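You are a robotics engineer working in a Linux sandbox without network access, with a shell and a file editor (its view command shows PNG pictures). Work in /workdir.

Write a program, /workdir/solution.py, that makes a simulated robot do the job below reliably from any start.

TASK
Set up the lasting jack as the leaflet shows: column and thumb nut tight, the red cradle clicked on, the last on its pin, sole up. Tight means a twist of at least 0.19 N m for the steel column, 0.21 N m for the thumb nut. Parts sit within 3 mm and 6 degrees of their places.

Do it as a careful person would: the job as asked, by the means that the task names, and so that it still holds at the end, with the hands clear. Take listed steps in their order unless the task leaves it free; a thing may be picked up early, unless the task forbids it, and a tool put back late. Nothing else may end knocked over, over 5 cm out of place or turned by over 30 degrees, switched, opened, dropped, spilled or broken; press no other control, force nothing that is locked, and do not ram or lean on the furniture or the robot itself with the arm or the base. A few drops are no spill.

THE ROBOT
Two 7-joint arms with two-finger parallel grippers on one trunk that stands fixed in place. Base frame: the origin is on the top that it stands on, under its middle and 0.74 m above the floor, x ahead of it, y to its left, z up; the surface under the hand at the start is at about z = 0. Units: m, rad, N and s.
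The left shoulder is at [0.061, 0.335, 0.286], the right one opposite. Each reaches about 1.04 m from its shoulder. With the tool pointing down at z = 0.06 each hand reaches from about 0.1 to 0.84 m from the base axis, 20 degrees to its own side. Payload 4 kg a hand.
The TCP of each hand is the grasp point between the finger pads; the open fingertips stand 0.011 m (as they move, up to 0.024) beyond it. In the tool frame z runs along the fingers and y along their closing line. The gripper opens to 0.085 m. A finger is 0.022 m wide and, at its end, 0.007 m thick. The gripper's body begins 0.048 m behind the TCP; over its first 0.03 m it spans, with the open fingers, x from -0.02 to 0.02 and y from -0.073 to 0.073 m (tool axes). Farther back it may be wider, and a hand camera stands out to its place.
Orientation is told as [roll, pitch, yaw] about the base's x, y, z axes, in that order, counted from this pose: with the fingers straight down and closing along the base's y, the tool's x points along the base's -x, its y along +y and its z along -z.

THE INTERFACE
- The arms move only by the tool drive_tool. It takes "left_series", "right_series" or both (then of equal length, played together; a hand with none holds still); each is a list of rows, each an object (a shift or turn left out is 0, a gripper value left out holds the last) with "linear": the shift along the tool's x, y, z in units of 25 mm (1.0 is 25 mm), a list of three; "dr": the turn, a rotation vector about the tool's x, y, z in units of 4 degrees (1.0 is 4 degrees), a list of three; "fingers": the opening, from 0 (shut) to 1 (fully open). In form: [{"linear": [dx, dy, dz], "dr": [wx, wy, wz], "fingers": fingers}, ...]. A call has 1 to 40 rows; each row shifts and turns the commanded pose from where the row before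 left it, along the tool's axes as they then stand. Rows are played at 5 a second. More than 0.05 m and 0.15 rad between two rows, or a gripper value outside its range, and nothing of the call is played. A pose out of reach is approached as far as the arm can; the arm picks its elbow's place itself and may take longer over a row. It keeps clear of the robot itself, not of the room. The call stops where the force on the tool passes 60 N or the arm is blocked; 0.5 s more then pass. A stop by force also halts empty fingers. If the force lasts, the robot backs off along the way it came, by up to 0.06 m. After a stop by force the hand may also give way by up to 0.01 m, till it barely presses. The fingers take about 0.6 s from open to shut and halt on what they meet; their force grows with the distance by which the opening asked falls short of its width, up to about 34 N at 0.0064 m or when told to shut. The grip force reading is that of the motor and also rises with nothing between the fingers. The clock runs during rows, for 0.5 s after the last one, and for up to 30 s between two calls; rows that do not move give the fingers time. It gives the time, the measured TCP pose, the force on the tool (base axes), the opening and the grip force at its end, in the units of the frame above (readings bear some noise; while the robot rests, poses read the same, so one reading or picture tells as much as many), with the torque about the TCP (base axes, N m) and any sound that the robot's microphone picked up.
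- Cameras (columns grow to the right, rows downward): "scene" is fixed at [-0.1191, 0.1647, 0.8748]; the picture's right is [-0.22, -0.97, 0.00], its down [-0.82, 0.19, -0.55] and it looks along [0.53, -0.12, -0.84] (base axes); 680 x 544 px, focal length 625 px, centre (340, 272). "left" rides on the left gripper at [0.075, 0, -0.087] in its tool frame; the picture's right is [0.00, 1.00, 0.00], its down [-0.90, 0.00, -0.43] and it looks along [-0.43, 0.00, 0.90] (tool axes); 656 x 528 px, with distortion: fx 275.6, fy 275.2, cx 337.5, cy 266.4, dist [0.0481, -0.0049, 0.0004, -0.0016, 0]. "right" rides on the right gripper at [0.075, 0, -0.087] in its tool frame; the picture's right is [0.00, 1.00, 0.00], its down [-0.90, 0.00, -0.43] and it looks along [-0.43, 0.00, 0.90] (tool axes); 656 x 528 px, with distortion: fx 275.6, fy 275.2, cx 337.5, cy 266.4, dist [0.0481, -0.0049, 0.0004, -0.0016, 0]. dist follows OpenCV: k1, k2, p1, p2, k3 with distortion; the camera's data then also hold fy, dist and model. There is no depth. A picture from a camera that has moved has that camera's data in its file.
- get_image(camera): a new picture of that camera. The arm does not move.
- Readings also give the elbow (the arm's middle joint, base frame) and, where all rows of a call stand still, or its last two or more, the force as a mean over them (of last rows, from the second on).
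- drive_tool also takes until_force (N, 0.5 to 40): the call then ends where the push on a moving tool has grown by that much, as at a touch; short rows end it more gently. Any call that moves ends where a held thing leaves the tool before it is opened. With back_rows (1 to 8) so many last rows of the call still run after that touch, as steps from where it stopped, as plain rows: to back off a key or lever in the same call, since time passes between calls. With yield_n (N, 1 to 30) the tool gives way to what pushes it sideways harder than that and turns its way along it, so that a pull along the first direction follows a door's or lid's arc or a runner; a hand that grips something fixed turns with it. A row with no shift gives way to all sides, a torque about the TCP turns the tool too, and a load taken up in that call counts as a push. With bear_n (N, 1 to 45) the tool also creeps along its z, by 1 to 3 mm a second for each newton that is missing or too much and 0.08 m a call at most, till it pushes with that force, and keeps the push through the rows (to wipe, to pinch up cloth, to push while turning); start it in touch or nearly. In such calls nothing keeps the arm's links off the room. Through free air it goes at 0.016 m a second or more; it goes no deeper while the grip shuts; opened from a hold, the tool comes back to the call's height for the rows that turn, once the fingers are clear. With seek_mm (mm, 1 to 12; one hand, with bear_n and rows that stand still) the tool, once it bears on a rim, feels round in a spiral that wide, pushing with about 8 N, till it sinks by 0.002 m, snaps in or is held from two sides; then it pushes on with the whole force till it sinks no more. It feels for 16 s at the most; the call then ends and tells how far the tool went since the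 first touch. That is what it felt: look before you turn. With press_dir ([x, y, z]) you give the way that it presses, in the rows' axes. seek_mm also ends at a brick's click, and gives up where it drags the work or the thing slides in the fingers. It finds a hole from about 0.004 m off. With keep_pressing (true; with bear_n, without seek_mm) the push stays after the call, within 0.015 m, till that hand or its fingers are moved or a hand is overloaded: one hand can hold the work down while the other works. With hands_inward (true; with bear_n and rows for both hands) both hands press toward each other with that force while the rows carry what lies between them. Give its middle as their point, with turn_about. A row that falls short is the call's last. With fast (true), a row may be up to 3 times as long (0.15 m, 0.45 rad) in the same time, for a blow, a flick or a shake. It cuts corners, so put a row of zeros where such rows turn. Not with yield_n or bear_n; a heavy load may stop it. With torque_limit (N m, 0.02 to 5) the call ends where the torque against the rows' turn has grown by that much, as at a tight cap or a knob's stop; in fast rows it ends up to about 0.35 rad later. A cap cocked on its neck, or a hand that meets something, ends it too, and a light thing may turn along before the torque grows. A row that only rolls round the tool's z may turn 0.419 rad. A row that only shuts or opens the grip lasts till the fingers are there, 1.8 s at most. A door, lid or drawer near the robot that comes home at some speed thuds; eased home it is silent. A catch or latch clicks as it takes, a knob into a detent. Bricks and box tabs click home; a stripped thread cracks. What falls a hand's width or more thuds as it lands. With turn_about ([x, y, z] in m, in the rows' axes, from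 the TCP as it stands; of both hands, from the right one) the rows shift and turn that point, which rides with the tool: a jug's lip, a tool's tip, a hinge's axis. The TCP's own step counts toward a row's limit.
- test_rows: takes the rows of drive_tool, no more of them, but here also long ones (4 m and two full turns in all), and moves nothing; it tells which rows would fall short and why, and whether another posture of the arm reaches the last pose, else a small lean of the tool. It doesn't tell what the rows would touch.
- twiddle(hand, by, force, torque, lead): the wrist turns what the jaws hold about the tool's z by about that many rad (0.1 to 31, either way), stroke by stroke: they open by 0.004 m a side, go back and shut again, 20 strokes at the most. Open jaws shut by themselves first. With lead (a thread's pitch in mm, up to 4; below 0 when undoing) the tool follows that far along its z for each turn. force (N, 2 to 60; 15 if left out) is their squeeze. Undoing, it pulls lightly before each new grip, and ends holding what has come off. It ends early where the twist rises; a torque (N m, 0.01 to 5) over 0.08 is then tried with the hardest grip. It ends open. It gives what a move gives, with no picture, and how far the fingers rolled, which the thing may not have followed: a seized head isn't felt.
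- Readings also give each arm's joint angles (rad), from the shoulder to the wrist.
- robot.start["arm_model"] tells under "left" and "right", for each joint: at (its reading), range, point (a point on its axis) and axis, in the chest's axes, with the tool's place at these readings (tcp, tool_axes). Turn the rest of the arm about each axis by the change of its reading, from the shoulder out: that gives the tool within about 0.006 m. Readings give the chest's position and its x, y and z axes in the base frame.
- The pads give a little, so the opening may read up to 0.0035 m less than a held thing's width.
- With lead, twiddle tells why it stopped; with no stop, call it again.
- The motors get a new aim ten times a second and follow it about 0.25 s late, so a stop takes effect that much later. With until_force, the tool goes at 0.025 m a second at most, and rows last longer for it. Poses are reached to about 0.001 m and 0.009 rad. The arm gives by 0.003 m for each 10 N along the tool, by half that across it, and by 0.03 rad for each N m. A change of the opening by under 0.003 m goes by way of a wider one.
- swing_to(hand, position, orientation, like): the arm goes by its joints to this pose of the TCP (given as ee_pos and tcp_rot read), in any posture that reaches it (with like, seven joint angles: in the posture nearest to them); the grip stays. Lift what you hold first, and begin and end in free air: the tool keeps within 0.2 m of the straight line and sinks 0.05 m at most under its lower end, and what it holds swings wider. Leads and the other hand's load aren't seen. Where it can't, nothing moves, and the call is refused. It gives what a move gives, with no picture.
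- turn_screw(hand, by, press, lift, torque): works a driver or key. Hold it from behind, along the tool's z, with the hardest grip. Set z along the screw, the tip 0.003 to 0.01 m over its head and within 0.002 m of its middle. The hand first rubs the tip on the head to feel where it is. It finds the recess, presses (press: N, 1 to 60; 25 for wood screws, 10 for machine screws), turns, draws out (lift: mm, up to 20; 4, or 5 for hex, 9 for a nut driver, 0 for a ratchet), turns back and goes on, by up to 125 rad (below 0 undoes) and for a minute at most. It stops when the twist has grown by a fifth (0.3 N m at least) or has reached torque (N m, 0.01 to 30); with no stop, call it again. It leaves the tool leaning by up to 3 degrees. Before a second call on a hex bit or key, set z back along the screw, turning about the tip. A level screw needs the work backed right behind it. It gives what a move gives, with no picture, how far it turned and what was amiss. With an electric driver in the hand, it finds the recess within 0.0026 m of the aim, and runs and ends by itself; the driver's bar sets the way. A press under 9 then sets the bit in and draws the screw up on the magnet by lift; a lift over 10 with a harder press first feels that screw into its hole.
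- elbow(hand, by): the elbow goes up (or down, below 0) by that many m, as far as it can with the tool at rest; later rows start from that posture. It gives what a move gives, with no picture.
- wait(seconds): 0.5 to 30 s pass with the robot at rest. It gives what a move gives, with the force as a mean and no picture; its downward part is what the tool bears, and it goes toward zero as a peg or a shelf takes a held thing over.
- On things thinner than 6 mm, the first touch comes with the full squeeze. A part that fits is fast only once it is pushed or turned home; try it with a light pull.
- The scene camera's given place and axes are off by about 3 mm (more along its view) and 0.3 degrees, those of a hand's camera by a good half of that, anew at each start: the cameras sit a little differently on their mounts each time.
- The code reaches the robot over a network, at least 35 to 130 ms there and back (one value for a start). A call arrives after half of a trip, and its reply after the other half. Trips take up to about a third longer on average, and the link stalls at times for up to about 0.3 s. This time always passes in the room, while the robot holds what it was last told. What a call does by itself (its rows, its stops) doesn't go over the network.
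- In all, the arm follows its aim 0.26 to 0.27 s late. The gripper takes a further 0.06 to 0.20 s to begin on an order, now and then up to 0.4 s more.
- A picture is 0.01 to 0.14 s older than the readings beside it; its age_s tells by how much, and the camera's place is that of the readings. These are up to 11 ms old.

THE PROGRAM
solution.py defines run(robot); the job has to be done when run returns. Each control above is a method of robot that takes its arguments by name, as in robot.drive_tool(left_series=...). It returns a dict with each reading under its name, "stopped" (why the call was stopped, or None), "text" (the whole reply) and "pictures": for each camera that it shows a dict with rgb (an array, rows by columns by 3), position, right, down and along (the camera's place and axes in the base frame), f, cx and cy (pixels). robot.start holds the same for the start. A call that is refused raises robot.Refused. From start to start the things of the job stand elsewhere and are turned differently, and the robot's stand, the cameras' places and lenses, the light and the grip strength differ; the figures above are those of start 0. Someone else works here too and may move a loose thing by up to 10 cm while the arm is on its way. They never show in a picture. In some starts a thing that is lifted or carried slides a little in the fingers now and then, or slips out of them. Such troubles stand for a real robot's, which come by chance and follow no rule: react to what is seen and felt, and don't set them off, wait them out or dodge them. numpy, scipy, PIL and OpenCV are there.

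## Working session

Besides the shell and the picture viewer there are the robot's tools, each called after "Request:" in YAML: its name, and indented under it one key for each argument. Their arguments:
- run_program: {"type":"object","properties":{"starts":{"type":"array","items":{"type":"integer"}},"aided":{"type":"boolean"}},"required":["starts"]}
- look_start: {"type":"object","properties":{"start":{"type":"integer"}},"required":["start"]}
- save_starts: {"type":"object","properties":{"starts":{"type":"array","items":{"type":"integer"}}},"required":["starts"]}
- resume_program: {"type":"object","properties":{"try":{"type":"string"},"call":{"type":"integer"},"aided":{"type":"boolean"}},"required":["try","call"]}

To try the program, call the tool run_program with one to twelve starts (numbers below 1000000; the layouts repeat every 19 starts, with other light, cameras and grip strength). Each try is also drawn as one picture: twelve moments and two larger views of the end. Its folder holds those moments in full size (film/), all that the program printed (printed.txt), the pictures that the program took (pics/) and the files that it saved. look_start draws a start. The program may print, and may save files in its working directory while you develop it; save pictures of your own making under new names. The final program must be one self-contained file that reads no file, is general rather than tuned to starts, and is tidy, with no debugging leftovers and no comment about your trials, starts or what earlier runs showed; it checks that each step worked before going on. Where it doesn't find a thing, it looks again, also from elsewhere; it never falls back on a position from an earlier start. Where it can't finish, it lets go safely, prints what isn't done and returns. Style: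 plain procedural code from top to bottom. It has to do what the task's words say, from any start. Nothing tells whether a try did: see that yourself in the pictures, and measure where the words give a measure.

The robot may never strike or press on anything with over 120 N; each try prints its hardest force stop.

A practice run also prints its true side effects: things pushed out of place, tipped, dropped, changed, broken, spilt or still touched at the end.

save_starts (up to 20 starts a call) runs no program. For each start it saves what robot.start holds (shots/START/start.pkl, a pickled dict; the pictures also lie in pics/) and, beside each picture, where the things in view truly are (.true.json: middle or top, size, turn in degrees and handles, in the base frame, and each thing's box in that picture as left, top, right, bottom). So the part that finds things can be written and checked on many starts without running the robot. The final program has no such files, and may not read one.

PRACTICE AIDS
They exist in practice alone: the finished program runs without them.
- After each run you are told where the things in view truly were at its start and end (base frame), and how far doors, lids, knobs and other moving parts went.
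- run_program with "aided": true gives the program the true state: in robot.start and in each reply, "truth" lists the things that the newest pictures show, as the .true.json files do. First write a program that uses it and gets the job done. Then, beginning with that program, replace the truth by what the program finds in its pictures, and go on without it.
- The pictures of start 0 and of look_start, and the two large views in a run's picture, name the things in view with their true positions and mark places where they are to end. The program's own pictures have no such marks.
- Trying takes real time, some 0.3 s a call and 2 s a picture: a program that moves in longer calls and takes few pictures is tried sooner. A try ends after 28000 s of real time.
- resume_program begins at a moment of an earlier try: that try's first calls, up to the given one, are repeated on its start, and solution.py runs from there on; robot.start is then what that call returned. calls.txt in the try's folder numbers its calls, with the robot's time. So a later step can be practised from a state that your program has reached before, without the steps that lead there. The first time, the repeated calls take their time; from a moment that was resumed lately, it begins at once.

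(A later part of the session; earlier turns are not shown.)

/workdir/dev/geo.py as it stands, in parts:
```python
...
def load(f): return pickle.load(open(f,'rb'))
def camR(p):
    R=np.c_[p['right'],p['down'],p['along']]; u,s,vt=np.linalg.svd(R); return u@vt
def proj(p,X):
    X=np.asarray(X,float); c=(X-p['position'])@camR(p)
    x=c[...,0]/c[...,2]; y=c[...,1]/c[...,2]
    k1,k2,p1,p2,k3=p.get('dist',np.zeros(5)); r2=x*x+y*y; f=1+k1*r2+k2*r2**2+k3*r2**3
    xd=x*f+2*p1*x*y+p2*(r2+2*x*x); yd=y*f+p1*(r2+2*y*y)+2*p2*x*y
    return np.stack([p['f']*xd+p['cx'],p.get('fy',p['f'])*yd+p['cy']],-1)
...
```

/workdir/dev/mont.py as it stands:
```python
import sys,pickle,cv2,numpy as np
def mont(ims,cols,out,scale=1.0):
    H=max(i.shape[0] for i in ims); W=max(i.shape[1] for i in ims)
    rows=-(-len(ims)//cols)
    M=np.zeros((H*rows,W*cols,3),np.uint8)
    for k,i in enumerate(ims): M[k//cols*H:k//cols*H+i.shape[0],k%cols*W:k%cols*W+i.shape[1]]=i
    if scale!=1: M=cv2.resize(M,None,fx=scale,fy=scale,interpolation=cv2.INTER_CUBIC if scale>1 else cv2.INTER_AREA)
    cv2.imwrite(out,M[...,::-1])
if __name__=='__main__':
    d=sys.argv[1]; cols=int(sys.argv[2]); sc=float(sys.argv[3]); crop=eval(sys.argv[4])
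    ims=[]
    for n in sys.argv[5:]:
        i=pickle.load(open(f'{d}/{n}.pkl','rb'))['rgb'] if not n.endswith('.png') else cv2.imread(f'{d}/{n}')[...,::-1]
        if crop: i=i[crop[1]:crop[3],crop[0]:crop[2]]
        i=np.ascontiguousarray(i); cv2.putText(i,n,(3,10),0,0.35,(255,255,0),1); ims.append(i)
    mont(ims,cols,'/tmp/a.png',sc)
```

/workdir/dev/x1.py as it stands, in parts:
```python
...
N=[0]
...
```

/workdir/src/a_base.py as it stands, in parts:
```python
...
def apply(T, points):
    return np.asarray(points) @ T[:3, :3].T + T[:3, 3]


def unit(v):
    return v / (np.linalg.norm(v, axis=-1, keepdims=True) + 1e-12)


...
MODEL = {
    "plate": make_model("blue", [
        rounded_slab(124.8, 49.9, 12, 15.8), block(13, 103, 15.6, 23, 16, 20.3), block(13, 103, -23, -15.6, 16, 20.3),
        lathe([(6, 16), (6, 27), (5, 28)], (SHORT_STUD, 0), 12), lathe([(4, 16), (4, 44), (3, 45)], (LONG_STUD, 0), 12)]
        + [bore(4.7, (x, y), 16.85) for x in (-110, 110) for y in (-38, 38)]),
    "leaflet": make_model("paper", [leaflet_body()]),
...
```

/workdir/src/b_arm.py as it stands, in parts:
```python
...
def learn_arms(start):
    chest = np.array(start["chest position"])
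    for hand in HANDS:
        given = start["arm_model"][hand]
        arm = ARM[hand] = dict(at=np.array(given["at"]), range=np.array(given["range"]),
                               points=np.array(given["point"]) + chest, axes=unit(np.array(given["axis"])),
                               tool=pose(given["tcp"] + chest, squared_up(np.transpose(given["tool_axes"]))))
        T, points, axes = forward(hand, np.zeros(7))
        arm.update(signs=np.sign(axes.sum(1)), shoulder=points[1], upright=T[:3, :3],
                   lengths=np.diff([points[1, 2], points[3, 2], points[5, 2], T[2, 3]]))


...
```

View /tmp/a.png

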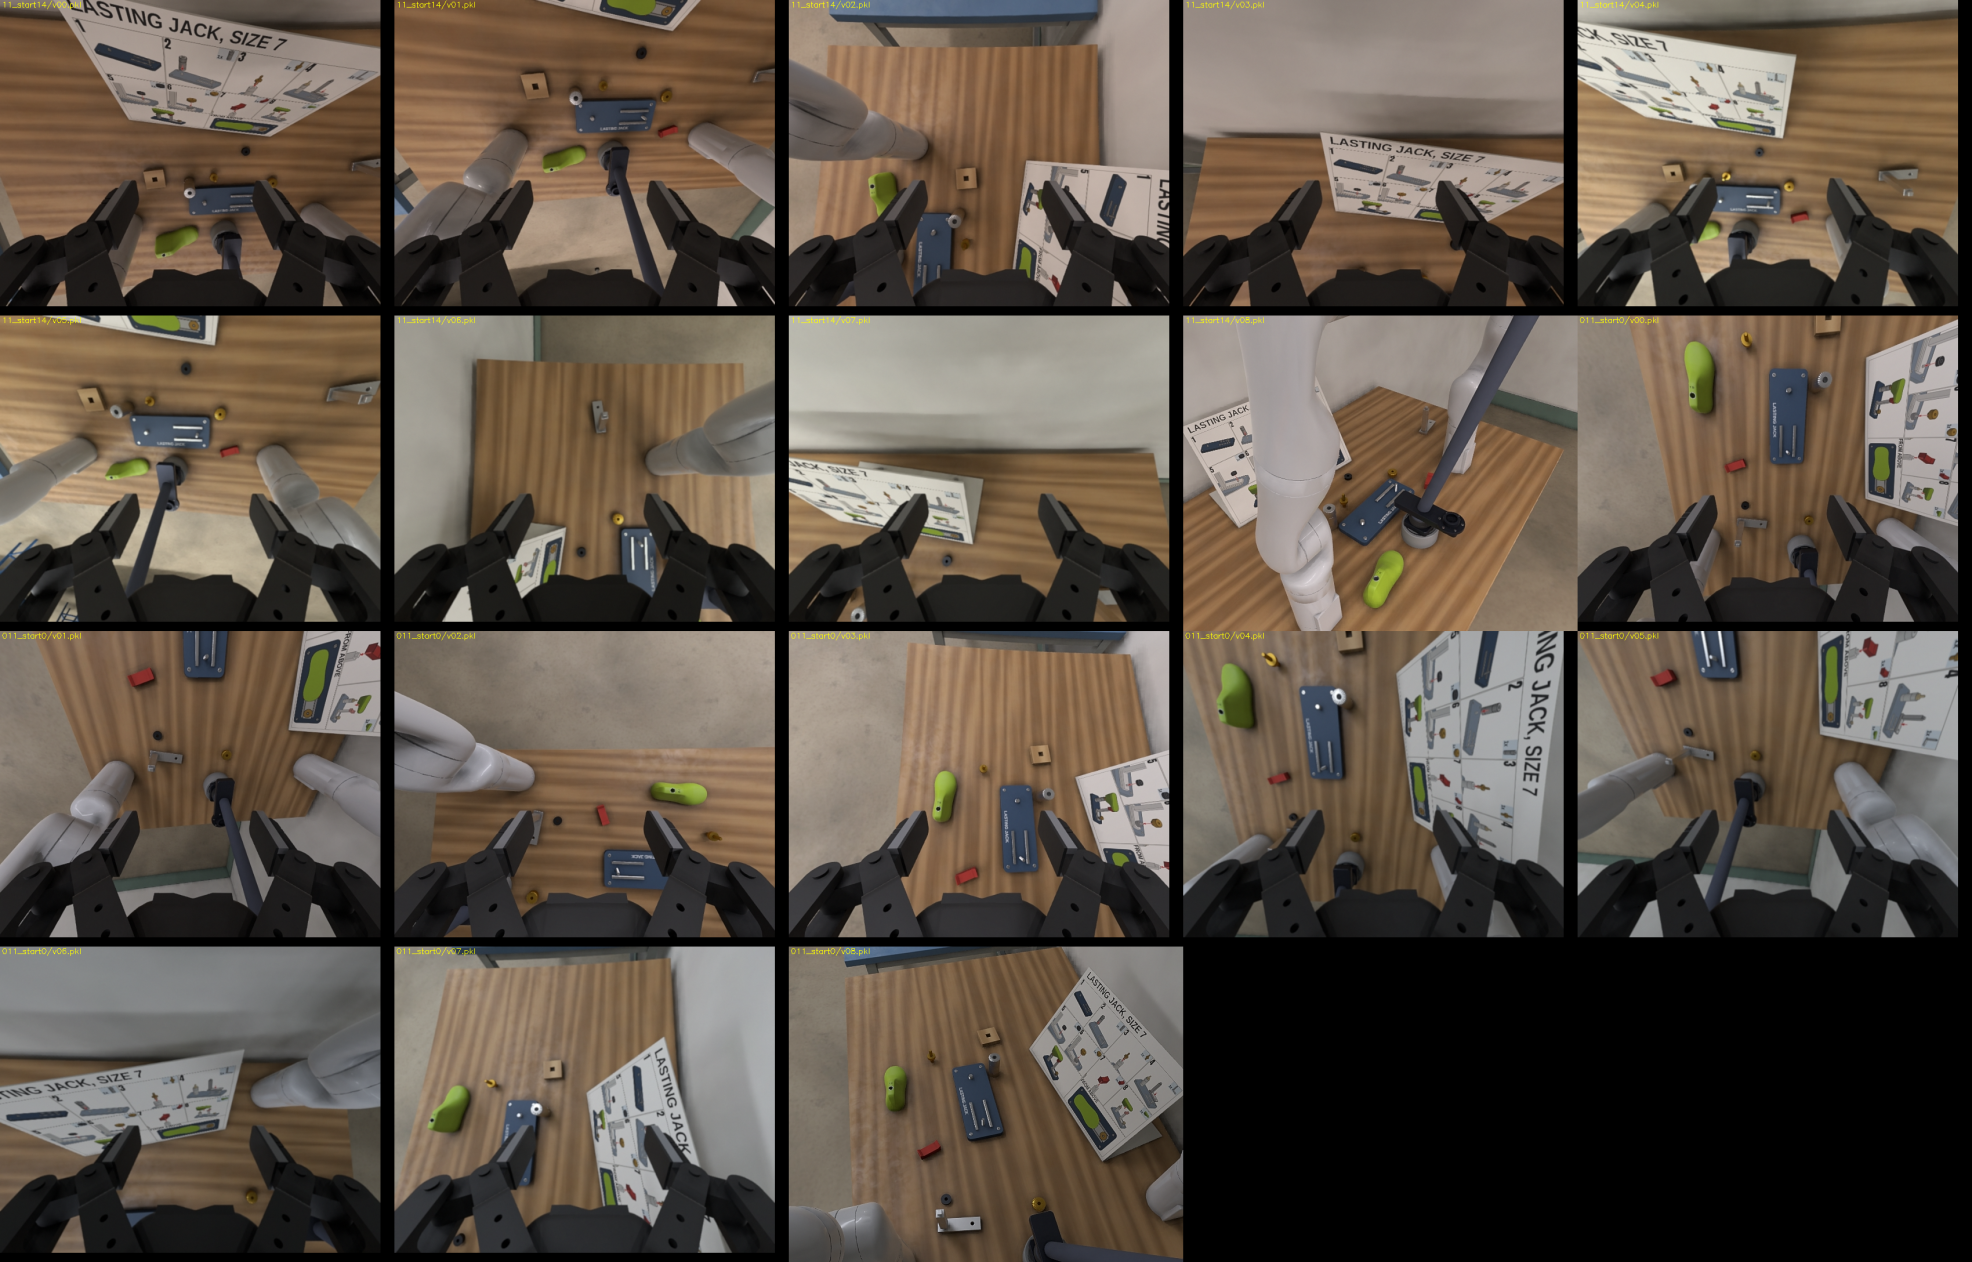

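Request:
run_program:
  starts: [1,2,3,4,5,6,7,8,9,10,13,18]
  aided: true

```text
start 1: the program ran to its end; ended at 67 s after 35 calls; force stops 0; side effects: none; picture: runs/012_start1/film.png
truly, at the start (base frame, m): brass pin middle [0.301, 0.191, 0.026], turned -93.0 degrees; toe slide middle [0.391, -0.225, 0.057], turned 69.0 degrees; green last middle [0.158, 0.096, 0.033], turned 138.0 degrees; steel column middle [0.15, 0.294, 0.038], turned 25.0 degrees; thumb nut middle [0.409, -0.021, 0.009], turned -84.0 degrees; toe cradle middle [0.251, -0.186, 0.011], turned 144.0 degrees; pin holder middle [0.38, 0.23, 0.008], turned -85.0 degrees; leaflet middle [0.619, -0.025, 0.133], turned -94.0 degrees
truly, at the end (base frame, m): brass pin middle [0.301, 0.191, 0.026], turned -93.0 degrees; toe slide middle [0.391, -0.225, 0.057], turned 69.0 degrees; green last middle [0.158, 0.096, 0.033], turned 138.0 degrees; steel column middle [0.15, 0.294, 0.038], turned 25.0 degrees; thumb nut middle [0.409, -0.021, 0.009], turned -84.0 degrees; toe cradle middle [0.251, -0.186, 0.011], turned 144.0 degrees
left [ 0.548  0.043  0.008  1.583  0.003  1.349 -0.541] 0.16903696760506315 0.00028670679835656805 12.1
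left [ 0.726 -0.155  0.012  1.644 -0.153  1.649 -0.726] 0.03676501405182864 0.00039765556006514364 2.8000000000000007
left [ 0.76   0.07   0.007  1.653  0.347  1.795 -2.311] 0.13085796584730836 0.0006828942625606446 6.599999999999998
left [ 0.478 -0.124  0.017  1.917  0.288  0.754 -0.611] 0.03281176927604185 0.0003804289297156842 7.800000000000004
park [ 0.007 -0.298  0.005  1.297  0.     1.103  0.002] 2.6999999999999957
right [ 0.549  0.043  0.008  1.583  0.003  1.349 -0.541] 0.09903871791351045 0.0004843139371682576 3.3000000000000043
right [ 0.726 -0.155  0.012  1.644 -0.153  1.649 -0.727] 0.06534242374872257 0.0003060064463744795 2.799999999999997
right [ 0.761  0.071  0.007  1.653  0.347  1.795 -2.312] 0.15370569846726498 0.00018560800712241003 6.5
right [ 0.479 -0.124  0.017  1.917  0.288  0.754 -0.612] 0.011276718671679904 0.00037686512474090374 7.599999999999994
park [ 0.002 -0.3    0.     1.299  0.002  1.103  0.   ] 2.700000000000003

start 2: the program ran to its end; ended at 68 s after 34 calls; force stops 0; side effects: none; picture: runs/012_start2/film.png
truly, at the start (base frame, m): brass pin middle [0.334, 0.075, 0.026], turned -16.0 degrees; toe slide middle [0.343, -0.265, 0.057], turned 62.0 degrees; black spacer middle [0.339, -0.088, 0.005], turned 170.0 degrees; green last middle [0.161, 0.256, 0.033], turned -178.0 degrees; steel column middle [0.307, 0.193, 0.038], turned -177.0 degrees; thumb nut middle [0.023, -0.214, 0.009], turned 28.0 degrees; toe cradle middle [0.118, -0.128, 0.011], turned -110.0 degrees; leaflet middle [0.518, 0.069, 0.133], turned -82.0 degrees; pin holder middle [0.33, 0.28, 0.008], turned -85.0 degrees
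truly, at the end (base frame, m): brass pin middle [0.334, 0.075, 0.026], turned -16.0 degrees; toe slide middle [0.343, -0.265, 0.057], turned 62.0 degrees; black spacer middle [0.339, -0.088, 0.005], turned 170.0 degrees; steel column middle [0.307, 0.193, 0.038], turned -177.0 degrees; thumb nut middle [0.023, -0.214, 0.009], turned 28.0 degrees
left [ 0.549  0.043  0.008  1.584  0.003  1.348 -0.542] 0.16890171794116704 0.00042007428035130146 11.9
left [ 0.726 -0.155  0.012  1.644 -0.154  1.648 -0.727] 0.035403927225837184 0.00043421378388256836 2.8999999999999986
left [ 0.761  0.071  0.007  1.653  0.347  1.795 -2.312] 0.12858346966946682 0.0004409134400406693 6.5000000000000036
left [ 0.479 -0.124  0.016  1.918  0.288  0.753 -0.613] 0.03409265329822836 0.0005552672119778704 7.799999999999997
park [ 0.003 -0.3    0.007  1.3   -0.007  1.101  0.009] 2.8999999999999986
right [ 0.548  0.043  0.008  1.584  0.003  1.349 -0.541] 0.1090383974500545 0.00046954170574393527 3.5
right [ 0.726 -0.155  0.012  1.644 -0.153  1.649 -0.726] 0.0418136876511328 0.0006065012046352523 2.8999999999999986
right [ 0.76   0.07   0.007  1.654  0.347  1.795 -2.312] 0.13557144235131716 0.0007933481994097014 6.600000000000001
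right [ 0.478 -0.124  0.017  1.918  0.288  0.753 -0.611] 0.02573990206750132 0.0001946121037179376 7.800000000000004
park [-0.002 -0.298 -0.005  1.297  0.009  1.103 -0.009] 2.700000000000003

start 3: the program ran to its end; ended at 65 s after 33 calls; force stops 0; side effects: none; picture: runs/012_start3/film.png
truly, at the start (base frame, m): brass pin middle [0.376, 0.313, 0.026], turned 63.0 degrees; toe slide middle [0.22, -0.21, 0.057], turned -23.0 degrees; black spacer middle [0.426, -0.335, 0.005], turned -105.0 degrees; green last middle [0.252, 0.272, 0.033], turned 157.0 degrees; steel column middle [0.378, 0.059, 0.038], turned -141.0 degrees; thumb nut middle [0.373, -0.062, 0.009], turned 156.0 degrees; toe cradle middle [0.373, -0.144, 0.011], turned 171.0 degrees; pin holder middle [0.38, 0.23, 0.008], turned -85.0 degrees; leaflet middle [0.586, 0.033, 0.133], turned -89.0 degrees
truly, at the end (base frame, m): brass pin middle [0.376, 0.313, 0.026], turned 63.0 degrees; toe slide middle [0.22, -0.21, 0.057], turned -23.0 degrees; black spacer middle [0.426, -0.335, 0.005], turned -105.0 degrees; green last middle [0.252, 0.272, 0.033], turned 157.0 degrees; steel column middle [0.378, 0.059, 0.038], turned -141.0 degrees; thumb nut middle [0.373, -0.062, 0.009], turned 156.0 degrees; toe cradle middle [0.373, -0.144, 0.011], turned 171.0 degrees
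left [ 0.549  0.043  0.008  1.584  0.003  1.348 -0.541] 0.16995780977886396 0.0005147379969616065 11.6
left [ 0.726 -0.155  0.012  1.645 -0.153  1.648 -0.727] 0.03832207627402073 0.0002724631983536592 2.8000000000000007
left [ 0.761  0.071  0.007  1.654  0.347  1.795 -2.312] 0.13057771078140962 0.0006044067691502996 6.400000000000002
left [ 0.479 -0.124  0.016  1.918  0.289  0.753 -0.613] 0.031271130572698036 0.00017999948048400105 7.5
park [-0.007 -0.3   -0.003  1.3   -0.002  1.096 -0.003] 2.5999999999999943
right [ 0.548  0.042  0.008  1.585  0.003  1.348 -0.541] 0.08282923333310668 0.000826573548285378 3.5
right [ 0.726 -0.155  0.012  1.645 -0.154  1.648 -0.726] 0.03779974992223445 0.000652340614475993 2.8000000000000043
right [ 0.76   0.07   0.006  1.654  0.347  1.794 -2.312] 0.13049123592685047 0.00022787557970924824 6.399999999999999
right [ 0.478 -0.124  0.016  1.918  0.288  0.753 -0.612] 0.031726548831003176 0.0002589699167457789 7.5
park [ 0.    -0.3    0.003  1.299 -0.007  1.101  0.005] 2.700000000000003

start 4: the program ran to its end; ended at 66 s after 34 calls; force stops 0; side effects: none; picture: runs/012_start4/film.png
truly, at the start (base frame, m): brass pin middle [0.078, 0.082, 0.026], turned 119.0 degrees; toe slide middle [0.269, -0.095, 0.057], turned 0.0 degrees; black spacer middle [0.359, -0.276, 0.005], turned -64.0 degrees; green last middle [0.264, 0.462, 0.033], turned 0.0 degrees; steel column middle [0.264, 0.2, 0.038], turned 78.0 degrees; thumb nut middle [0.156, 0.045, 0.009], turned -87.0 degrees; toe cradle middle [0.393, -0.15, 0.011], turned 133.0 degrees; leaflet middle [0.561, 0.001, 0.133], turned -93.0 degrees; pin holder middle [0.33, 0.28, 0.008], turned -85.0 degrees
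truly, at the end (base frame, m): brass pin middle [0.078, 0.082, 0.026], turned 119.0 degrees; toe slide middle [0.269, -0.095, 0.057], turned 0.0 degrees; black spacer middle [0.359, -0.276, 0.005], turned -64.0 degrees; green last middle [0.264, 0.462, 0.033], turned 0.0 degrees; steel column middle [0.264, 0.2, 0.038], turned 78.0 degrees; thumb nut middle [0.156, 0.045, 0.009], turned -87.0 degrees; toe cradle middle [0.393, -0.15, 0.011], turned 133.0 degrees
left [ 0.549  0.042  0.008  1.584  0.003  1.348 -0.542] 0.13376366690605762 0.000832241806855868 11.3
left [ 0.727 -0.155  0.012  1.644 -0.154  1.648 -0.728] 0.03591866066498395 0.000558233379457685 2.8000000000000007
left [ 0.761  0.07   0.006  1.654  0.347  1.795 -2.313] 0.12639055893032802 0.0003279480642338521 6.399999999999999
left [ 0.479 -0.124  0.016  1.918  0.289  0.754 -0.613] 0.03380526290042629 0.00028034829340240587 7.600000000000001
park [ 0.007 -0.3    0.007  1.302  0.     1.098  0.005] 2.6000000000000014
right [ 0.549  0.042  0.008  1.584  0.003  1.349 -0.541] 0.12292900657760814 0.0005285326907158132 3.3999999999999986
right [ 0.726 -0.155  0.012  1.644 -0.154  1.648 -0.727] 0.045414485897823376 0.0005186123150591528 2.799999999999997
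right [ 0.761  0.07   0.007  1.654  0.347  1.795 -2.312] 0.1377021845180405 0.0005349490410904617 6.399999999999999
right [ 0.479 -0.124  0.016  1.918  0.288  0.754 -0.612] 0.02431625939034282 0.0002945257736777409 7.600000000000001
park [ 0.    -0.3   -0.002  1.299  0.003  1.103 -0.003] 2.8000000000000043

start 5: the program ran to its end; ended at 67 s after 34 calls; force stops 0; side effects: none; picture: runs/012_start5/film.png
truly, at the start (base frame, m): brass pin middle [0.177, 0.21, 0.026], turned 99.0 degrees; toe slide middle [0.194, -0.056, 0.057], turned -176.0 degrees; black spacer middle [0.383, -0.18, 0.005], turned 99.0 degrees; green last middle [0.178, 0.326, 0.033], turned 0.0 degrees; steel column middle [0.355, 0.04, 0.038], turned -77.0 degrees; thumb nut middle [0.25, -0.239, 0.009], turned 52.0 degrees; toe cradle middle [0.306, -0.149, 0.011], turned -152.0 degrees; leaflet middle [0.549, -0.039, 0.133], turned -90.0 degrees; pin holder middle [0.33, 0.33, 0.008], turned -85.0 degrees
truly, at the end (base frame, m): brass pin middle [0.177, 0.21, 0.026], turned 99.0 degrees; toe slide middle [0.194, -0.056, 0.057], turned -176.0 degrees; black spacer middle [0.383, -0.18, 0.005], turned 99.0 degrees; green last middle [0.178, 0.326, 0.033], turned 0.0 degrees; steel column middle [0.355, 0.04, 0.038], turned -77.0 degrees
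left [ 0.549  0.043  0.008  1.585  0.003  1.348 -0.542] 0.16466039593443646 0.00029726219451835814 11.4
left [ 0.726 -0.155  0.011  1.645 -0.154  1.648 -0.727] 0.035088310662724664 9.351004437460576e-05 2.8999999999999986
left [ 0.76   0.071  0.007  1.654  0.347  1.794 -2.312] 0.12653226706380238 0.0002724476142173731 6.599999999999998
left [ 0.478 -0.124  0.016  1.918  0.288  0.753 -0.613] 0.03260857748226281 0.0005405566287439581 7.800000000000004
park [ 0.007 -0.297  0.009  1.293 -0.003  1.107  0.002] 2.799999999999997
right [ 0.549  0.043  0.008  1.584  0.003  1.348 -0.541] 0.10384079360832454 0.0004335905325174018 3.5
right [ 0.726 -0.155  0.012  1.645 -0.154  1.648 -0.726] 0.07176190530159388 0.0003209944818975506 2.8999999999999986
right [ 0.76   0.071  0.006  1.654  0.347  1.794 -2.312] 0.07838537175453192 0.00033902566392047184 6.5
right [ 0.478 -0.124  0.016  1.918  0.288  0.752 -0.612] 0.007100734079622417 0.0007616522279332233 7.700000000000003
park [ 0.009 -0.298  0.009  1.293 -0.002  1.108  0.002] 2.799999999999997

start 6: the program ran to its end; ended at 68 s after 34 calls; force stops 0; side effects: none; picture: runs/012_start6/film.png
truly, at the start (base frame, m): brass pin middle [0.231, 0.12, 0.026], turned 23.0 degrees; toe slide middle [0.36, 0.006, 0.057], turned 78.0 degrees; black spacer middle [0.114, -0.188, 0.005], turned -74.0 degrees; green last middle [0.392, 0.505, 0.033], turned -144.0 degrees; steel column middle [0.375, 0.196, 0.038], turned 147.0 degrees; thumb nut middle [0.2, 0.026, 0.009], turned 148.0 degrees; toe cradle middle [0.294, -0.129, 0.011], turned 109.0 degrees; leaflet middle [0.579, 0.174, 0.133], turned -85.0 degrees; pin holder middle [0.38, 0.33, 0.008], turned -85.0 degrees
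truly, at the end (base frame, m): brass pin middle [0.231, 0.12, 0.026], turned 23.0 degrees; toe slide middle [0.36, 0.006, 0.057], turned 78.0 degrees; black spacer middle [0.114, -0.188, 0.005], turned -74.0 degrees; green last middle [0.392, 0.505, 0.033], turned -144.0 degrees; steel column middle [0.375, 0.196, 0.038], turned 147.0 degrees; thumb nut middle [0.2, 0.026, 0.009], turned 148.0 degrees; toe cradle middle [0.294, -0.129, 0.011], turned 109.0 degrees
left [ 0.549  0.042  0.008  1.584  0.003  1.349 -0.542] 0.0639497190573365 0.0005137522038548537 12.0
left [ 0.727 -0.155  0.012  1.644 -0.154  1.649 -0.727] 0.04480200711276705 0.0004803561423356899 2.8999999999999986
left [ 0.761  0.07   0.007  1.654  0.347  1.795 -2.313] 0.1336170074094789 0.0004389096814772335 6.599999999999998
left [ 0.479 -0.124  0.016  1.918  0.288  0.754 -0.613] 0.024943139444970064 0.0002354116558541084 7.700000000000003
park [ 0.007 -0.298  0.005  1.299  0.     1.101  0.003] 2.700000000000003
right [ 0.549  0.042  0.008  1.584  0.003  1.349 -0.541] 0.10612794882562178 0.0003090162402023529 3.3999999999999986
right [ 0.727 -0.155  0.012  1.644 -0.154  1.649 -0.727] 0.05457244332162381 0.0005834752034950757 3.1000000000000014
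right [ 0.761  0.07   0.007  1.654  0.347  1.795 -2.312] 0.1427180966739287 0.00022571725899710713 6.5
right [ 0.479 -0.124  0.017  1.917  0.288  0.754 -0.612] 0.01809523299621374 0.0003780594405925227 7.799999999999997
park [-0.002 -0.298 -0.003  1.297  0.005  1.103 -0.005] 2.9000000000000057

start 7: the program ran to its end; ended at 69 s after 34 calls; force stops 0; side effects: none; picture: runs/012_start7/film.png
truly, at the start (base frame, m): brass pin middle [0.728, -0.17, 0.026], turned 163.0 degrees; toe slide middle [0.223, 0.012, 0.057], turned 5.0 degrees; black spacer middle [0.199, -0.093, 0.005], turned 57.0 degrees; green last middle [0.608, 0.185, 0.033], turned -84.0 degrees; steel column middle [0.432, 0.195, 0.038], turned -85.0 degrees; thumb nut middle [0.166, 0.198, 0.009], turned 177.0 degrees; toe cradle middle [0.427, -0.116, 0.011], turned -51.0 degrees; leaflet middle [0.471, -0.275, 0.133], turned 175.0 degrees; pin holder middle [0.68, -0.03, 0.008], turned -175.0 degrees
truly, at the end (base frame, m): brass pin middle [0.728, -0.17, 0.026], turned 163.0 degrees; toe slide middle [0.223, 0.012, 0.057], turned 5.0 degrees; black spacer middle [0.199, -0.093, 0.005], turned 57.0 degrees; green last middle [0.608, 0.185, 0.033], turned -84.0 degrees; steel column middle [0.432, 0.195, 0.038], turned -85.0 degrees; thumb nut middle [0.166, 0.198, 0.009], turned 177.0 degrees; toe cradle middle [0.427, -0.116, 0.011], turned -51.0 degrees
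left [ 0.549  0.042  0.008  1.584  0.003  1.349 -0.542] 0.09703657987750194 0.0005285326907158132 11.499999999999998
left [ 0.727 -0.155  0.012  1.644 -0.154  1.649 -0.727] 0.04964720957092761 0.0002853761234873638 3.200000000000003
left [ 0.761  0.07   0.007  1.654  0.347  1.795 -2.312] 0.13967605683677187 0.00032986299260980126 6.699999999999996
left [ 0.479 -0.125  0.017  1.918  0.288  0.754 -0.612] 0.02211984264276723 0.00034510212359172764 8.100000000000001
park [ 0.003 -0.3    0.     1.302  0.005  1.098 -0.003] 2.8000000000000043
right [ 0.549  0.042  0.008  1.584  0.003  1.349 -0.542] 0.11372776439484736 0.0005147283839655241 3.5999999999999943
right [ 0.727 -0.155  0.012  1.644 -0.154  1.649 -0.727] 0.04564312967047479 0.00037407322652204634 3.0
right [ 0.761  0.07   0.007  1.654  0.347  1.795 -2.312] 0.13553034399300695 0.00014651551668997835 6.700000000000003
right [ 0.479 -0.124  0.016  1.918  0.288  0.754 -0.613] 0.02517998357903939 0.00043313553168079067 8.0
park [ 0.002 -0.3   -0.003  1.302  0.01   1.098 -0.007] 2.700000000000003

start 8: the program ran to its end; ended at 66 s after 34 calls; force stops 0; side effects: none; picture: runs/012_start8/film.png
truly, at the start (base frame, m): brass pin middle [0.387, 0.106, 0.026], turned 146.0 degrees; toe slide middle [0.284, -0.163, 0.057], turned 145.0 degrees; black spacer middle [0.342, -0.264, 0.005], turned 25.0 degrees; green last middle [0.507, 0.38, 0.033], turned -22.0 degrees; steel column middle [0.39, 0.217, 0.038], turned -8.0 degrees; thumb nut middle [0.376, -0.179, 0.009], turned -113.0 degrees; toe cradle middle [0.253, -0.061, 0.011], turned -82.0 degrees; leaflet middle [0.594, -0.012, 0.133], turned -72.0 degrees; pin holder middle [0.38, 0.33, 0.008], turned -85.0 degrees
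truly, at the end (base frame, m): brass pin middle [0.387, 0.106, 0.026], turned 146.0 degrees; toe slide middle [0.284, -0.163, 0.057], turned 145.0 degrees; black spacer middle [0.342, -0.264, 0.005], turned 25.0 degrees; green last middle [0.507, 0.38, 0.033], turned -22.0 degrees; steel column middle [0.39, 0.217, 0.038], turned -8.0 degrees; thumb nut middle [0.376, -0.179, 0.009], turned -113.0 degrees; toe cradle middle [0.253, -0.061, 0.011], turned -82.0 degrees
left [ 0.549  0.043  0.008  1.584  0.003  1.349 -0.541] 0.19295070321601818 0.0002513829939572635 11.9
left [ 0.726 -0.155  0.012  1.644 -0.154  1.649 -0.727] 0.03721789706499534 0.0001387051494742016 2.8000000000000007
left [ 0.761  0.07   0.006  1.653  0.347  1.795 -2.312] 0.12644632425704777 0.00021258287265187766 6.4999999999999964
left [ 0.479 -0.124  0.017  1.917  0.288  0.754 -0.612] 0.03139418383954068 0.0007360790341033524 7.600000000000001
park [ 0.005 -0.302  0.003  1.304  0.002  1.096 -0.003] 2.700000000000003
right [ 0.549  0.043  0.008  1.584  0.003  1.349 -0.541] 0.11282182191303455 0.0004126851166545927 3.3999999999999986
right [ 0.726 -0.155  0.012  1.644 -0.154  1.649 -0.727] 0.06500325708409604 0.00015729869892345996 2.700000000000003
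right [ 0.761  0.071  0.006  1.653  0.347  1.795 -2.312] 0.15147610567960254 0.0006167027905729169 6.399999999999999
right [ 0.478 -0.124  0.016  1.917  0.288  0.754 -0.612] 0.012922351542317467 0.0006274345322926795 7.699999999999996
park [ 0.003 -0.297  0.003  1.292 -0.002  1.108  0.002] 2.6000000000000085

start 9: the program ran to its end; ended at 65 s after 34 calls; force stops 0; side effects: none; picture: runs/012_start9/film.png
truly, at the start (base frame, m): brass pin middle [0.431, 0.16, 0.026], turned 28.0 degrees; toe slide middle [0.45, 0.077, 0.057], turned -158.0 degrees; black spacer middle [0.219, -0.003, 0.005], turned -60.0 degrees; green last middle [0.321, 0.636, 0.033], turned 173.0 degrees; steel column middle [0.365, 0.259, 0.038], turned 51.0 degrees; thumb nut middle [0.383, -0.16, 0.009], turned -161.0 degrees; toe cradle middle [0.162, -0.24, 0.011], turned -92.0 degrees; pin holder middle [0.38, 0.43, 0.008], turned -85.0 degrees; leaflet middle [0.639, 0.199, 0.133], turned -96.0 degrees
truly, at the end (base frame, m): brass pin middle [0.431, 0.16, 0.026], turned 28.0 degrees; toe slide middle [0.45, 0.077, 0.057], turned -158.0 degrees; black spacer middle [0.219, -0.003, 0.005], turned -60.0 degrees; green last middle [0.321, 0.636, 0.033], turned 173.0 degrees; steel column middle [0.365, 0.259, 0.038], turned 51.0 degrees; thumb nut middle [0.383, -0.16, 0.009], turned -161.0 degrees; toe cradle middle [0.162, -0.24, 0.011], turned -92.0 degrees
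left [ 0.548  0.042  0.008  1.585  0.003  1.348 -0.541] 0.0800062286713058 0.0006023020610923909 12.200000000000001
left [ 0.726 -0.156  0.012  1.645 -0.153  1.648 -0.726] 0.04677491477968776 0.0004288866081503985 2.6999999999999993
left [ 0.76   0.07   0.007  1.654  0.347  1.795 -2.312] 0.1355492867983887 0.00037590565449553204 6.399999999999999
left [ 0.478 -0.124  0.017  1.918  0.288  0.753 -0.611] 0.02589517822220999 0.0005785810525445214 7.5000000000000036
park [ 0.005 -0.3    0.003  1.299  0.002  1.101 -0.002] 2.5999999999999943
right [ 0.549  0.043  0.008  1.584  0.003  1.348 -0.541] 0.07601531227125272 0.00022339015458606442 3.4000000000000057
right [ 0.726 -0.155  0.012  1.644 -0.154  1.648 -0.727] 0.04235946188538309 0.00020060108376646597 2.6999999999999957
right [ 0.761  0.07   0.006  1.654  0.347  1.795 -2.312] 0.133476587664463 0.0006782300487009232 6.399999999999999
right [ 0.479 -0.124  0.017  1.918  0.288  0.753 -0.612] 0.027186683651164445 0.00020097859477346866 7.5
park [ 0.    -0.298  0.003  1.295 -0.005  1.107  0.002] 2.700000000000003

start 10: the program ran to its end; ended at 64 s after 33 calls; force stops 0; side effects: none; picture: runs/012_start10/film.png
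truly, at the start (base frame, m): brass pin middle [0.131, 0.258, 0.026], turned 157.0 degrees; toe slide middle [0.302, -0.124, 0.057], turned 129.0 degrees; black spacer middle [0.093, 0.038, 0.005], turned 110.0 degrees; green last middle [0.292, 0.502, 0.033], turned 7.0 degrees; steel column middle [0.118, 0.133, 0.038], turned -23.0 degrees; thumb nut middle [0.165, -0.099, 0.009], turned 74.0 degrees; toe cradle middle [0.249, -0.234, 0.011], turned -102.0 degrees; leaflet middle [0.526, -0.025, 0.133], turned -90.0 degrees; pin holder middle [0.28, 0.33, 0.008], turned -85.0 degrees
truly, at the end (base frame, m): brass pin middle [0.131, 0.258, 0.026], turned 157.0 degrees; toe slide middle [0.302, -0.124, 0.057], turned 129.0 degrees; black spacer middle [0.093, 0.038, 0.005], turned 110.0 degrees; green last middle [0.292, 0.502, 0.033], turned 7.0 degrees; steel column middle [0.118, 0.133, 0.038], turned -23.0 degrees; thumb nut middle [0.165, -0.099, 0.009], turned 74.0 degrees; toe cradle middle [0.249, -0.234, 0.011], turned -102.0 degrees
left [ 0.549  0.043  0.008  1.584  0.003  1.349 -0.541] 0.06392897798855016 0.0002853982105824824 8.299999999999999
left [ 0.726 -0.155  0.012  1.644 -0.154  1.649 -0.727] 0.05831033703253996 0.0002795389616806033 2.900000000000002
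left [ 0.761  0.07   0.007  1.653  0.347  1.795 -2.312] 0.14656549757548698 0.00027999068090931866 6.599999999999998
left [ 0.479 -0.124  0.017  1.917  0.288  0.754 -0.612] 0.017359124550835048 0.00036780291593211084 7.800000000000001
park [ 0.007 -0.297  0.007  1.295 -0.005  1.105  0.003] 3.0
right [ 0.549  0.043  0.008  1.584  0.003  1.349 -0.541] 0.09894397203536429 0.0005583866726444349 3.3999999999999986
right [ 0.726 -0.155  0.012  1.644 -0.154  1.649 -0.727] 0.05446247351373046 0.0004977251906771102 2.8999999999999986
right [ 0.761  0.07   0.007  1.654  0.347  1.795 -2.312] 0.1426178610906771 0.0002629371157387988 6.600000000000001
right [ 0.479 -0.124  0.017  1.918  0.288  0.754 -0.612] 0.01827300357866818 0.00045634018192798083 7.800000000000004
park [ 0.005 -0.302  0.002  1.302  0.003  1.096 -0.002] 2.799999999999997

start 13: the program ran to its end; ended at 68 s after 35 calls; force stops 0; side effects: none; picture: runs/012_start13/film.png
truly, at the start (base frame, m): brass pin middle [0.753, 0.007, 0.026], turned 78.0 degrees; toe slide middle [0.21, 0.243, 0.057], turned 19.0 degrees; black spacer middle [0.419, 0.184, 0.005], turned 48.0 degrees; green last middle [0.876, 0.007, 0.033], turned 130.0 degrees; steel column middle [0.519, 0.164, 0.038], turned -49.0 degrees; thumb nut middle [0.348, -0.079, 0.009], turned -131.0 degrees; toe cradle middle [0.201, -0.008, 0.011], turned 162.0 degrees; leaflet middle [0.463, -0.286, 0.133], turned 175.0 degrees; pin holder middle [0.68, -0.03, 0.008], turned -175.0 degrees
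truly, at the end (base frame, m): brass pin middle [0.753, 0.007, 0.026], turned 78.0 degrees; toe slide middle [0.21, 0.243, 0.057], turned 19.0 degrees; black spacer middle [0.419, 0.184, 0.005], turned 48.0 degrees; green last middle [0.876, 0.007, 0.033], turned 130.0 degrees; steel column middle [0.519, 0.164, 0.038], turned -49.0 degrees; thumb nut middle [0.348, -0.079, 0.009], turned -131.0 degrees; toe cradle middle [0.201, -0.008, 0.011], turned 162.0 degrees
left [ 0.548  0.043  0.008  1.584  0.003  1.349 -0.541] 0.13400090172514104 0.0006072730464036489 12.100000000000001
left [ 0.726 -0.155  0.012  1.644 -0.153  1.649 -0.726] 0.03268321687425413 0.0005619170718000054 2.8999999999999986
left [ 0.76   0.07   0.006  1.653  0.347  1.795 -2.312] 0.12647468381584034 0.0003000187036292216 6.600000000000001
left [ 0.478 -0.124  0.017  1.917  0.288  0.754 -0.611] 0.03283650703347307 0.0001845464173973042 7.799999999999997
park [ 0.002 -0.3    0.003  1.299 -0.003  1.103  0.   ] 2.8000000000000043
right [ 0.548  0.043  0.008  1.583  0.003  1.349 -0.541] 0.12005384649017117 0.0004184191245688098 3.3999999999999986
right [ 0.726 -0.155  0.012  1.644 -0.154  1.649 -0.726] 0.029878568852596987 0.0001932430414405181 2.8999999999999986
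right [ 0.76   0.071  0.007  1.653  0.347  1.795 -2.312] 0.12358964790992313 0.00025543983669313805 6.700000000000003
right [ 0.478 -0.124  0.017  1.917  0.288  0.754 -0.611] 0.03957238602133417 0.00039397421682913977 7.799999999999997
park [-0.002 -0.3    0.002  1.297 -0.005  1.105  0.002] 2.700000000000003

start 18: the program ran to its end; ended at 67 s after 33 calls; force stops 0; side effects: none; picture: runs/012_start18/film.png
truly, at the start (base frame, m): brass pin middle [0.299, -0.094, 0.026], turned 35.0 degrees; toe slide middle [0.662, -0.186, 0.057], turned -89.0 degrees; black spacer middle [0.602, 0.077, 0.005], turned 111.0 degrees; green last middle [0.189, -0.171, 0.033], turned 154.0 degrees; steel column middle [0.513, 0.088, 0.038], turned 132.0 degrees; thumb nut middle [0.44, -0.152, 0.009], turned -124.0 degrees; toe cradle middle [0.869, -0.057, 0.011], turned -23.0 degrees; leaflet middle [0.553, 0.268, 0.133], turned -2.0 degrees; pin holder middle [0.22, 0.03, 0.008], turned 5.0 degrees
truly, at the end (base frame, m): brass pin middle [0.299, -0.094, 0.026], turned 35.0 degrees; toe slide middle [0.662, -0.186, 0.057], turned -89.0 degrees; black spacer middle [0.602, 0.077, 0.005], turned 111.0 degrees; green last middle [0.189, -0.171, 0.033], turned 154.0 degrees; steel column middle [0.513, 0.088, 0.038], turned 132.0 degrees; thumb nut middle [0.44, -0.152, 0.009], turned -124.0 degrees; toe cradle middle [0.869, -0.057, 0.011], turned -23.0 degrees
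left [ 0.549  0.042  0.008  1.585  0.003  1.348 -0.542] 0.1598125865953365 0.00023601664165096654 11.500000000000002
left [ 0.726 -0.155  0.012  1.645 -0.154  1.648 -0.727] 0.03826825903088704 0.0005686471314119794 2.8999999999999986
left [ 0.761  0.07   0.006  1.654  0.347  1.794 -2.312] 0.13046826768312542 0.0005903762827382915 6.700000000000003
left [ 0.479 -0.124  0.016  1.918  0.288  0.753 -0.612] 0.029456490103183408 0.0006224347507034248 7.699999999999996
park [-0.002 -0.298  0.002  1.299 -0.007  1.101  0.007] 2.8999999999999986
right [ 0.549  0.043  0.008  1.584  0.003  1.348 -0.542] 0.09490304007573123 0.0003224158115343995 3.6000000000000014
right [ 0.727 -0.155  0.012  1.644 -0.154  1.648 -0.727] 0.05961798066523416 9.351004437460576e-05 2.8000000000000043
right [ 0.761  0.071  0.007  1.654  0.347  1.795 -2.312] 0.14764789160166752 0.0003200001949220476 6.699999999999996
right [ 0.479 -0.124  0.016  1.918  0.289  0.753 -0.613] 0.012961804380216435 0.0002945257736777409 7.700000000000003
park [ 0.009 -0.298  0.007  1.295  0.     1.105  0.   ] 2.999999999999993
```

```bash
cd /workdir; for d in runs/012*; do echo $d $(stat -c %y $d/start.pkl $d/v08.pkl | cut -c12-19); done
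```

```text
runs/012_start1 19:23:27 19:25:04
runs/012_start10 19:23:27 19:25:02
runs/012_start13 19:24:20 19:25:50
runs/012_start18 19:24:23 19:25:53
runs/012_start2 19:23:52 19:25:23
runs/012_start3 19:23:27 19:25:01
runs/012_start4 19:23:27 19:25:01
runs/012_start5 19:23:54 19:25:24
runs/012_start6 19:24:21 19:25:50
runs/012_start7 19:23:55 19:25:26
runs/012_start8 19:24:25 19:25:53
runs/012_start9 19:23:52 19:25:22
```

```bash
cd /workdir; cat > dev/data.py <<'E'
import pickle,glob,json,re,sys,time
import numpy as np,cv2
RUNS={int(re.search(r'start(\d+)',d).group(1)):d for d in glob.glob('/workdir/runs/01[12]_start*')}
NAMES={'brass pin':'pin','toe slide':'slide','black spacer':'spacer','green last':'last','steel column':'column','thumb nut':'nut','toe cradle':'cradle','pin holder':'holder','leaflet':'leaflet'}
def raw(f):
    p=pickle.load(open(f,'rb')); p['rgb']=cv2.imdecode(p['rgb'],1); return p
def truths(s,G):
    T={}
    L=[t for f in glob.glob(f'/workdir/shots/{s}/pics/*.true.json') for t in json.load(open(f))['things']]
    if s in RUNS:
        for f in sorted(glob.glob(RUNS[s]+'/v*.pkl')):
            t=pickle.load(open(f,'rb'))['truth']; L+=t['things'] if isinstance(t,dict) else t
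    for t in L:
        n=NAMES[t['name']]; T[n]=G['pose']((*t['centre'][:2],0),(0,0,np.radians(t['yaw']+(90 if n=='last' else 0))))
    T['plate']=T['holder']@G['spin'](np.radians(85))@G['pose']((-0.09,-0.23,0),(0,0,-np.pi/2))
    return T
E
cat > /tmp/t2.py <<'E'
import sys; sys.path.insert(0,'/workdir/dev')
from data import *
import geo
exec(open('/workdir/src/a_base.py').read()+open('/workdir/src/b_arm.py').read())
np.set_printoptions(precision=2,suppress=True,linewidth=200)
out={}
for s in sorted(RUNS):
    T=truths(s,globals()); line=[]
    for f in sorted(glob.glob(RUNS[s]+'/v*.pkl')):
        p=raw(f); im=cv2.GaussianBlur(p['rgb'].astype(np.float32),(0,0),0.7)+4
        r,g,b=np.log(im).transpose(2,0,1); m=(r-g>0.15)&(r-g<0.6)&(g-b>0.15)&(g-b<0.65)&(g>3.4)
        w=np.median(np.log(im[m]),0); line.append(np.r_[w[0]-w[1],w[1]-w[2],w[1]])
        L=np.log(im)-w
        for n,Tn in T.items():
            if n=='leaflet': continue
            M=MODEL[n]; N=M['normals'][M['on_face']]@Tn[:3,:3].T; X=apply(Tn,M['skin']); v=unit(p['position']-X)
            ok=((N*v).sum(1)>0.5)
            if n in('column','slide'): ok&=N[:,2]>0.5
            c=(X-p['position'])@geo.camR(p); ok&=c[:,2]>0.65*np.linalg.norm(c,axis=1)
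            uv=geo.proj(p,X[ok]); k=(uv[:,0]>0)&(uv[:,0]<655)&(uv[:,1]>0)&(uv[:,1]<300); uv=uv[k].round().astype(int)
            if len(uv)>15 and p['cam']!='scene': out.setdefault(n,[]).append(L[uv[:,1],uv[:,0]][:60])
        out.setdefault('wood',[]).append(L[m][::600])
    print(s,np.array(line)[[0,1,2,4,5,6,8]].T.tolist().__repr__()[:0],*[np.array(line)[[0,1,2,4,5,6,8],k] for k in range(3)])
ims=[]
for n,v in out.items():
    v=np.vstack(v); a=v[:,0]-v[:,1]; b=v[:,1]-v[:,2]; l=v[:,1]
    print(n,np.percentile(a,[10,50,90]),np.percentile(b,[10,50,90]),np.percentile(l,[10,50,90]))
    im=np.zeros((400,400,3),np.uint8)
    for t in np.arange(-1,2,0.5): cv2.line(im,(int(150+t*130),0),(int(150+t*130),400),(70,70,70)); cv2.line(im,(0,int(250-t*130)),(400,int(250-t*130)),(70,70,70))
    for x,y,z in zip(a,b,l): cv2.circle(im,(int(150+x*130),int(250-y*130)),0,(int(np.clip(170+z*170,0,255)),150,int(np.clip(100-z*170,0,255))))
    cv2.putText(im,n,(5,15),0,0.6,(255,255,255)); ims.append(im)
from mont import mont
mont(ims,5,'/tmp/a.png')
E
python3 /tmp/t2.py
```

```text
0  [0.25 0.26 0.25 0.19 0.2  0.21 0.23] [0.3  0.32 0.3  0.25 0.27 0.29 0.29] [4.56 4.46 4.59 4.53 4.51 4.41 4.43]
1  [0.29 0.28 0.29 0.24 0.24 0.24 0.29] [0.37 0.35 0.38 0.35 0.35 0.37 0.37] [4.67 4.65 4.78 4.52 4.48 4.47 4.47]
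2  [0.24 0.24 0.24 0.3  0.3  0.29 0.32] [0.27 0.28 0.29 0.32 0.31 0.32 0.35] [4.36 4.35 4.55 4.58 4.61 4.49 4.41]
3  [0.3  0.3  0.3  0.23 0.23 0.24 0.31] [0.36 0.36 0.37 0.32 0.32 0.34 0.4 ] [4.53 4.63 4.7  4.7  4.61 4.53 4.49]
4  [0.26 0.26 0.26 0.25 0.25 0.25 0.27] [0.31 0.32 0.33 0.32 0.32 0.34 0.35] [4.56 4.43 4.74 4.58 4.54 4.59 4.43]
5  [0.25 0.25 0.26 0.21 0.21 0.21 0.27] [0.28 0.29 0.3  0.25 0.24 0.25 0.34] [4.55 4.61 4.66 4.68 4.6  4.54 4.5 ]
6  [0.3  0.3  0.3  0.23 0.23 0.24 0.18] [0.36 0.34 0.36 0.33 0.33 0.34 0.31] [4.66 4.77 4.78 4.72 4.61 4.57 4.49]
7  [0.24 0.25 0.24 0.25 0.26 0.26 0.26] [0.27 0.29 0.27 0.23 0.27 0.28 0.3 ] [4.55 4.47 4.54 4.51 4.48 4.37 4.47]
8  [0.28 0.28 0.28 0.28 0.28 0.28 0.28] [0.38 0.38 0.4  0.39 0.39 0.39 0.33] [4.52 4.57 4.67 4.48 4.38 4.41 4.45]
9  [0.27 0.27 0.26 0.27 0.27 0.27 0.26] [0.33 0.33 0.33 0.32 0.31 0.32 0.35] [4.59 4.69 4.8  4.65 4.75 4.69 4.67]
10  [0.27 0.27 0.27 0.28 0.29 0.28 0.31] [0.3  0.32 0.33 0.37 0.36 0.36 0.33] [4.53 4.46 4.53 4.25 4.43 4.33 4.48]
13  [0.24 0.24 0.23 0.25 0.26 0.26 0.27] [0.24 0.24 0.23 0.24 0.28 0.29 0.32] [4.57 4.59 4.67 4.65 4.56 4.48 4.55]
14  [0.3  0.31 0.3  0.24 0.24 0.25 0.3 ] [0.34 0.35 0.35 0.36 0.36 0.37 0.37] [4.42 4.49 4.6  4.69 4.67 4.57 4.6 ]
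18  [0.25 0.25 0.25 0.32 0.32 0.27 0.29] [0.29 0.3  0.3  0.37 0.37 0.35 0.37] [4.59 4.71 4.49 4.73 4.71 4.77 4.57]
pin [-0.04  0.04  0.18] [0.2  0.63 1.1 ] [-0.67 -0.26  0.45]
last [-0.41 -0.38 -0.32] [0.37 0.71 0.92] [-0.26  0.22  0.55]
column [-0.25 -0.23 -0.16] [-0.34 -0.31 -0.24] [-0.18  0.23  0.73]
cradle [0.43 0.76 0.83] [-0.23 -0.19 -0.07] [-1.01 -0.68 -0.51]
holder [-0.07 -0.04 -0.01] [-0.06 -0.02  0.03] [-0.06  0.21  0.37]
plate [-0.46 -0.39 -0.26] [-0.56 -0.5  -0.34] [-0.53 -0.3   0.16]
wood [-0.05 -0.    0.02] [-0.09 -0.    0.05] [-0.25  0.    0.24]
slide [-0.24 -0.22 -0.1 ] [-0.34 -0.3  -0.18] [-0.25  0.08  0.49]
spacer [-0.25 -0.17 -0.02] [-0.38 -0.28 -0.03] [-1.53 -1.07 -0.45]
nut [-0.03  0.03  0.09] [0.3  0.71 0.94] [-0.57 -0.25  0.32]
```

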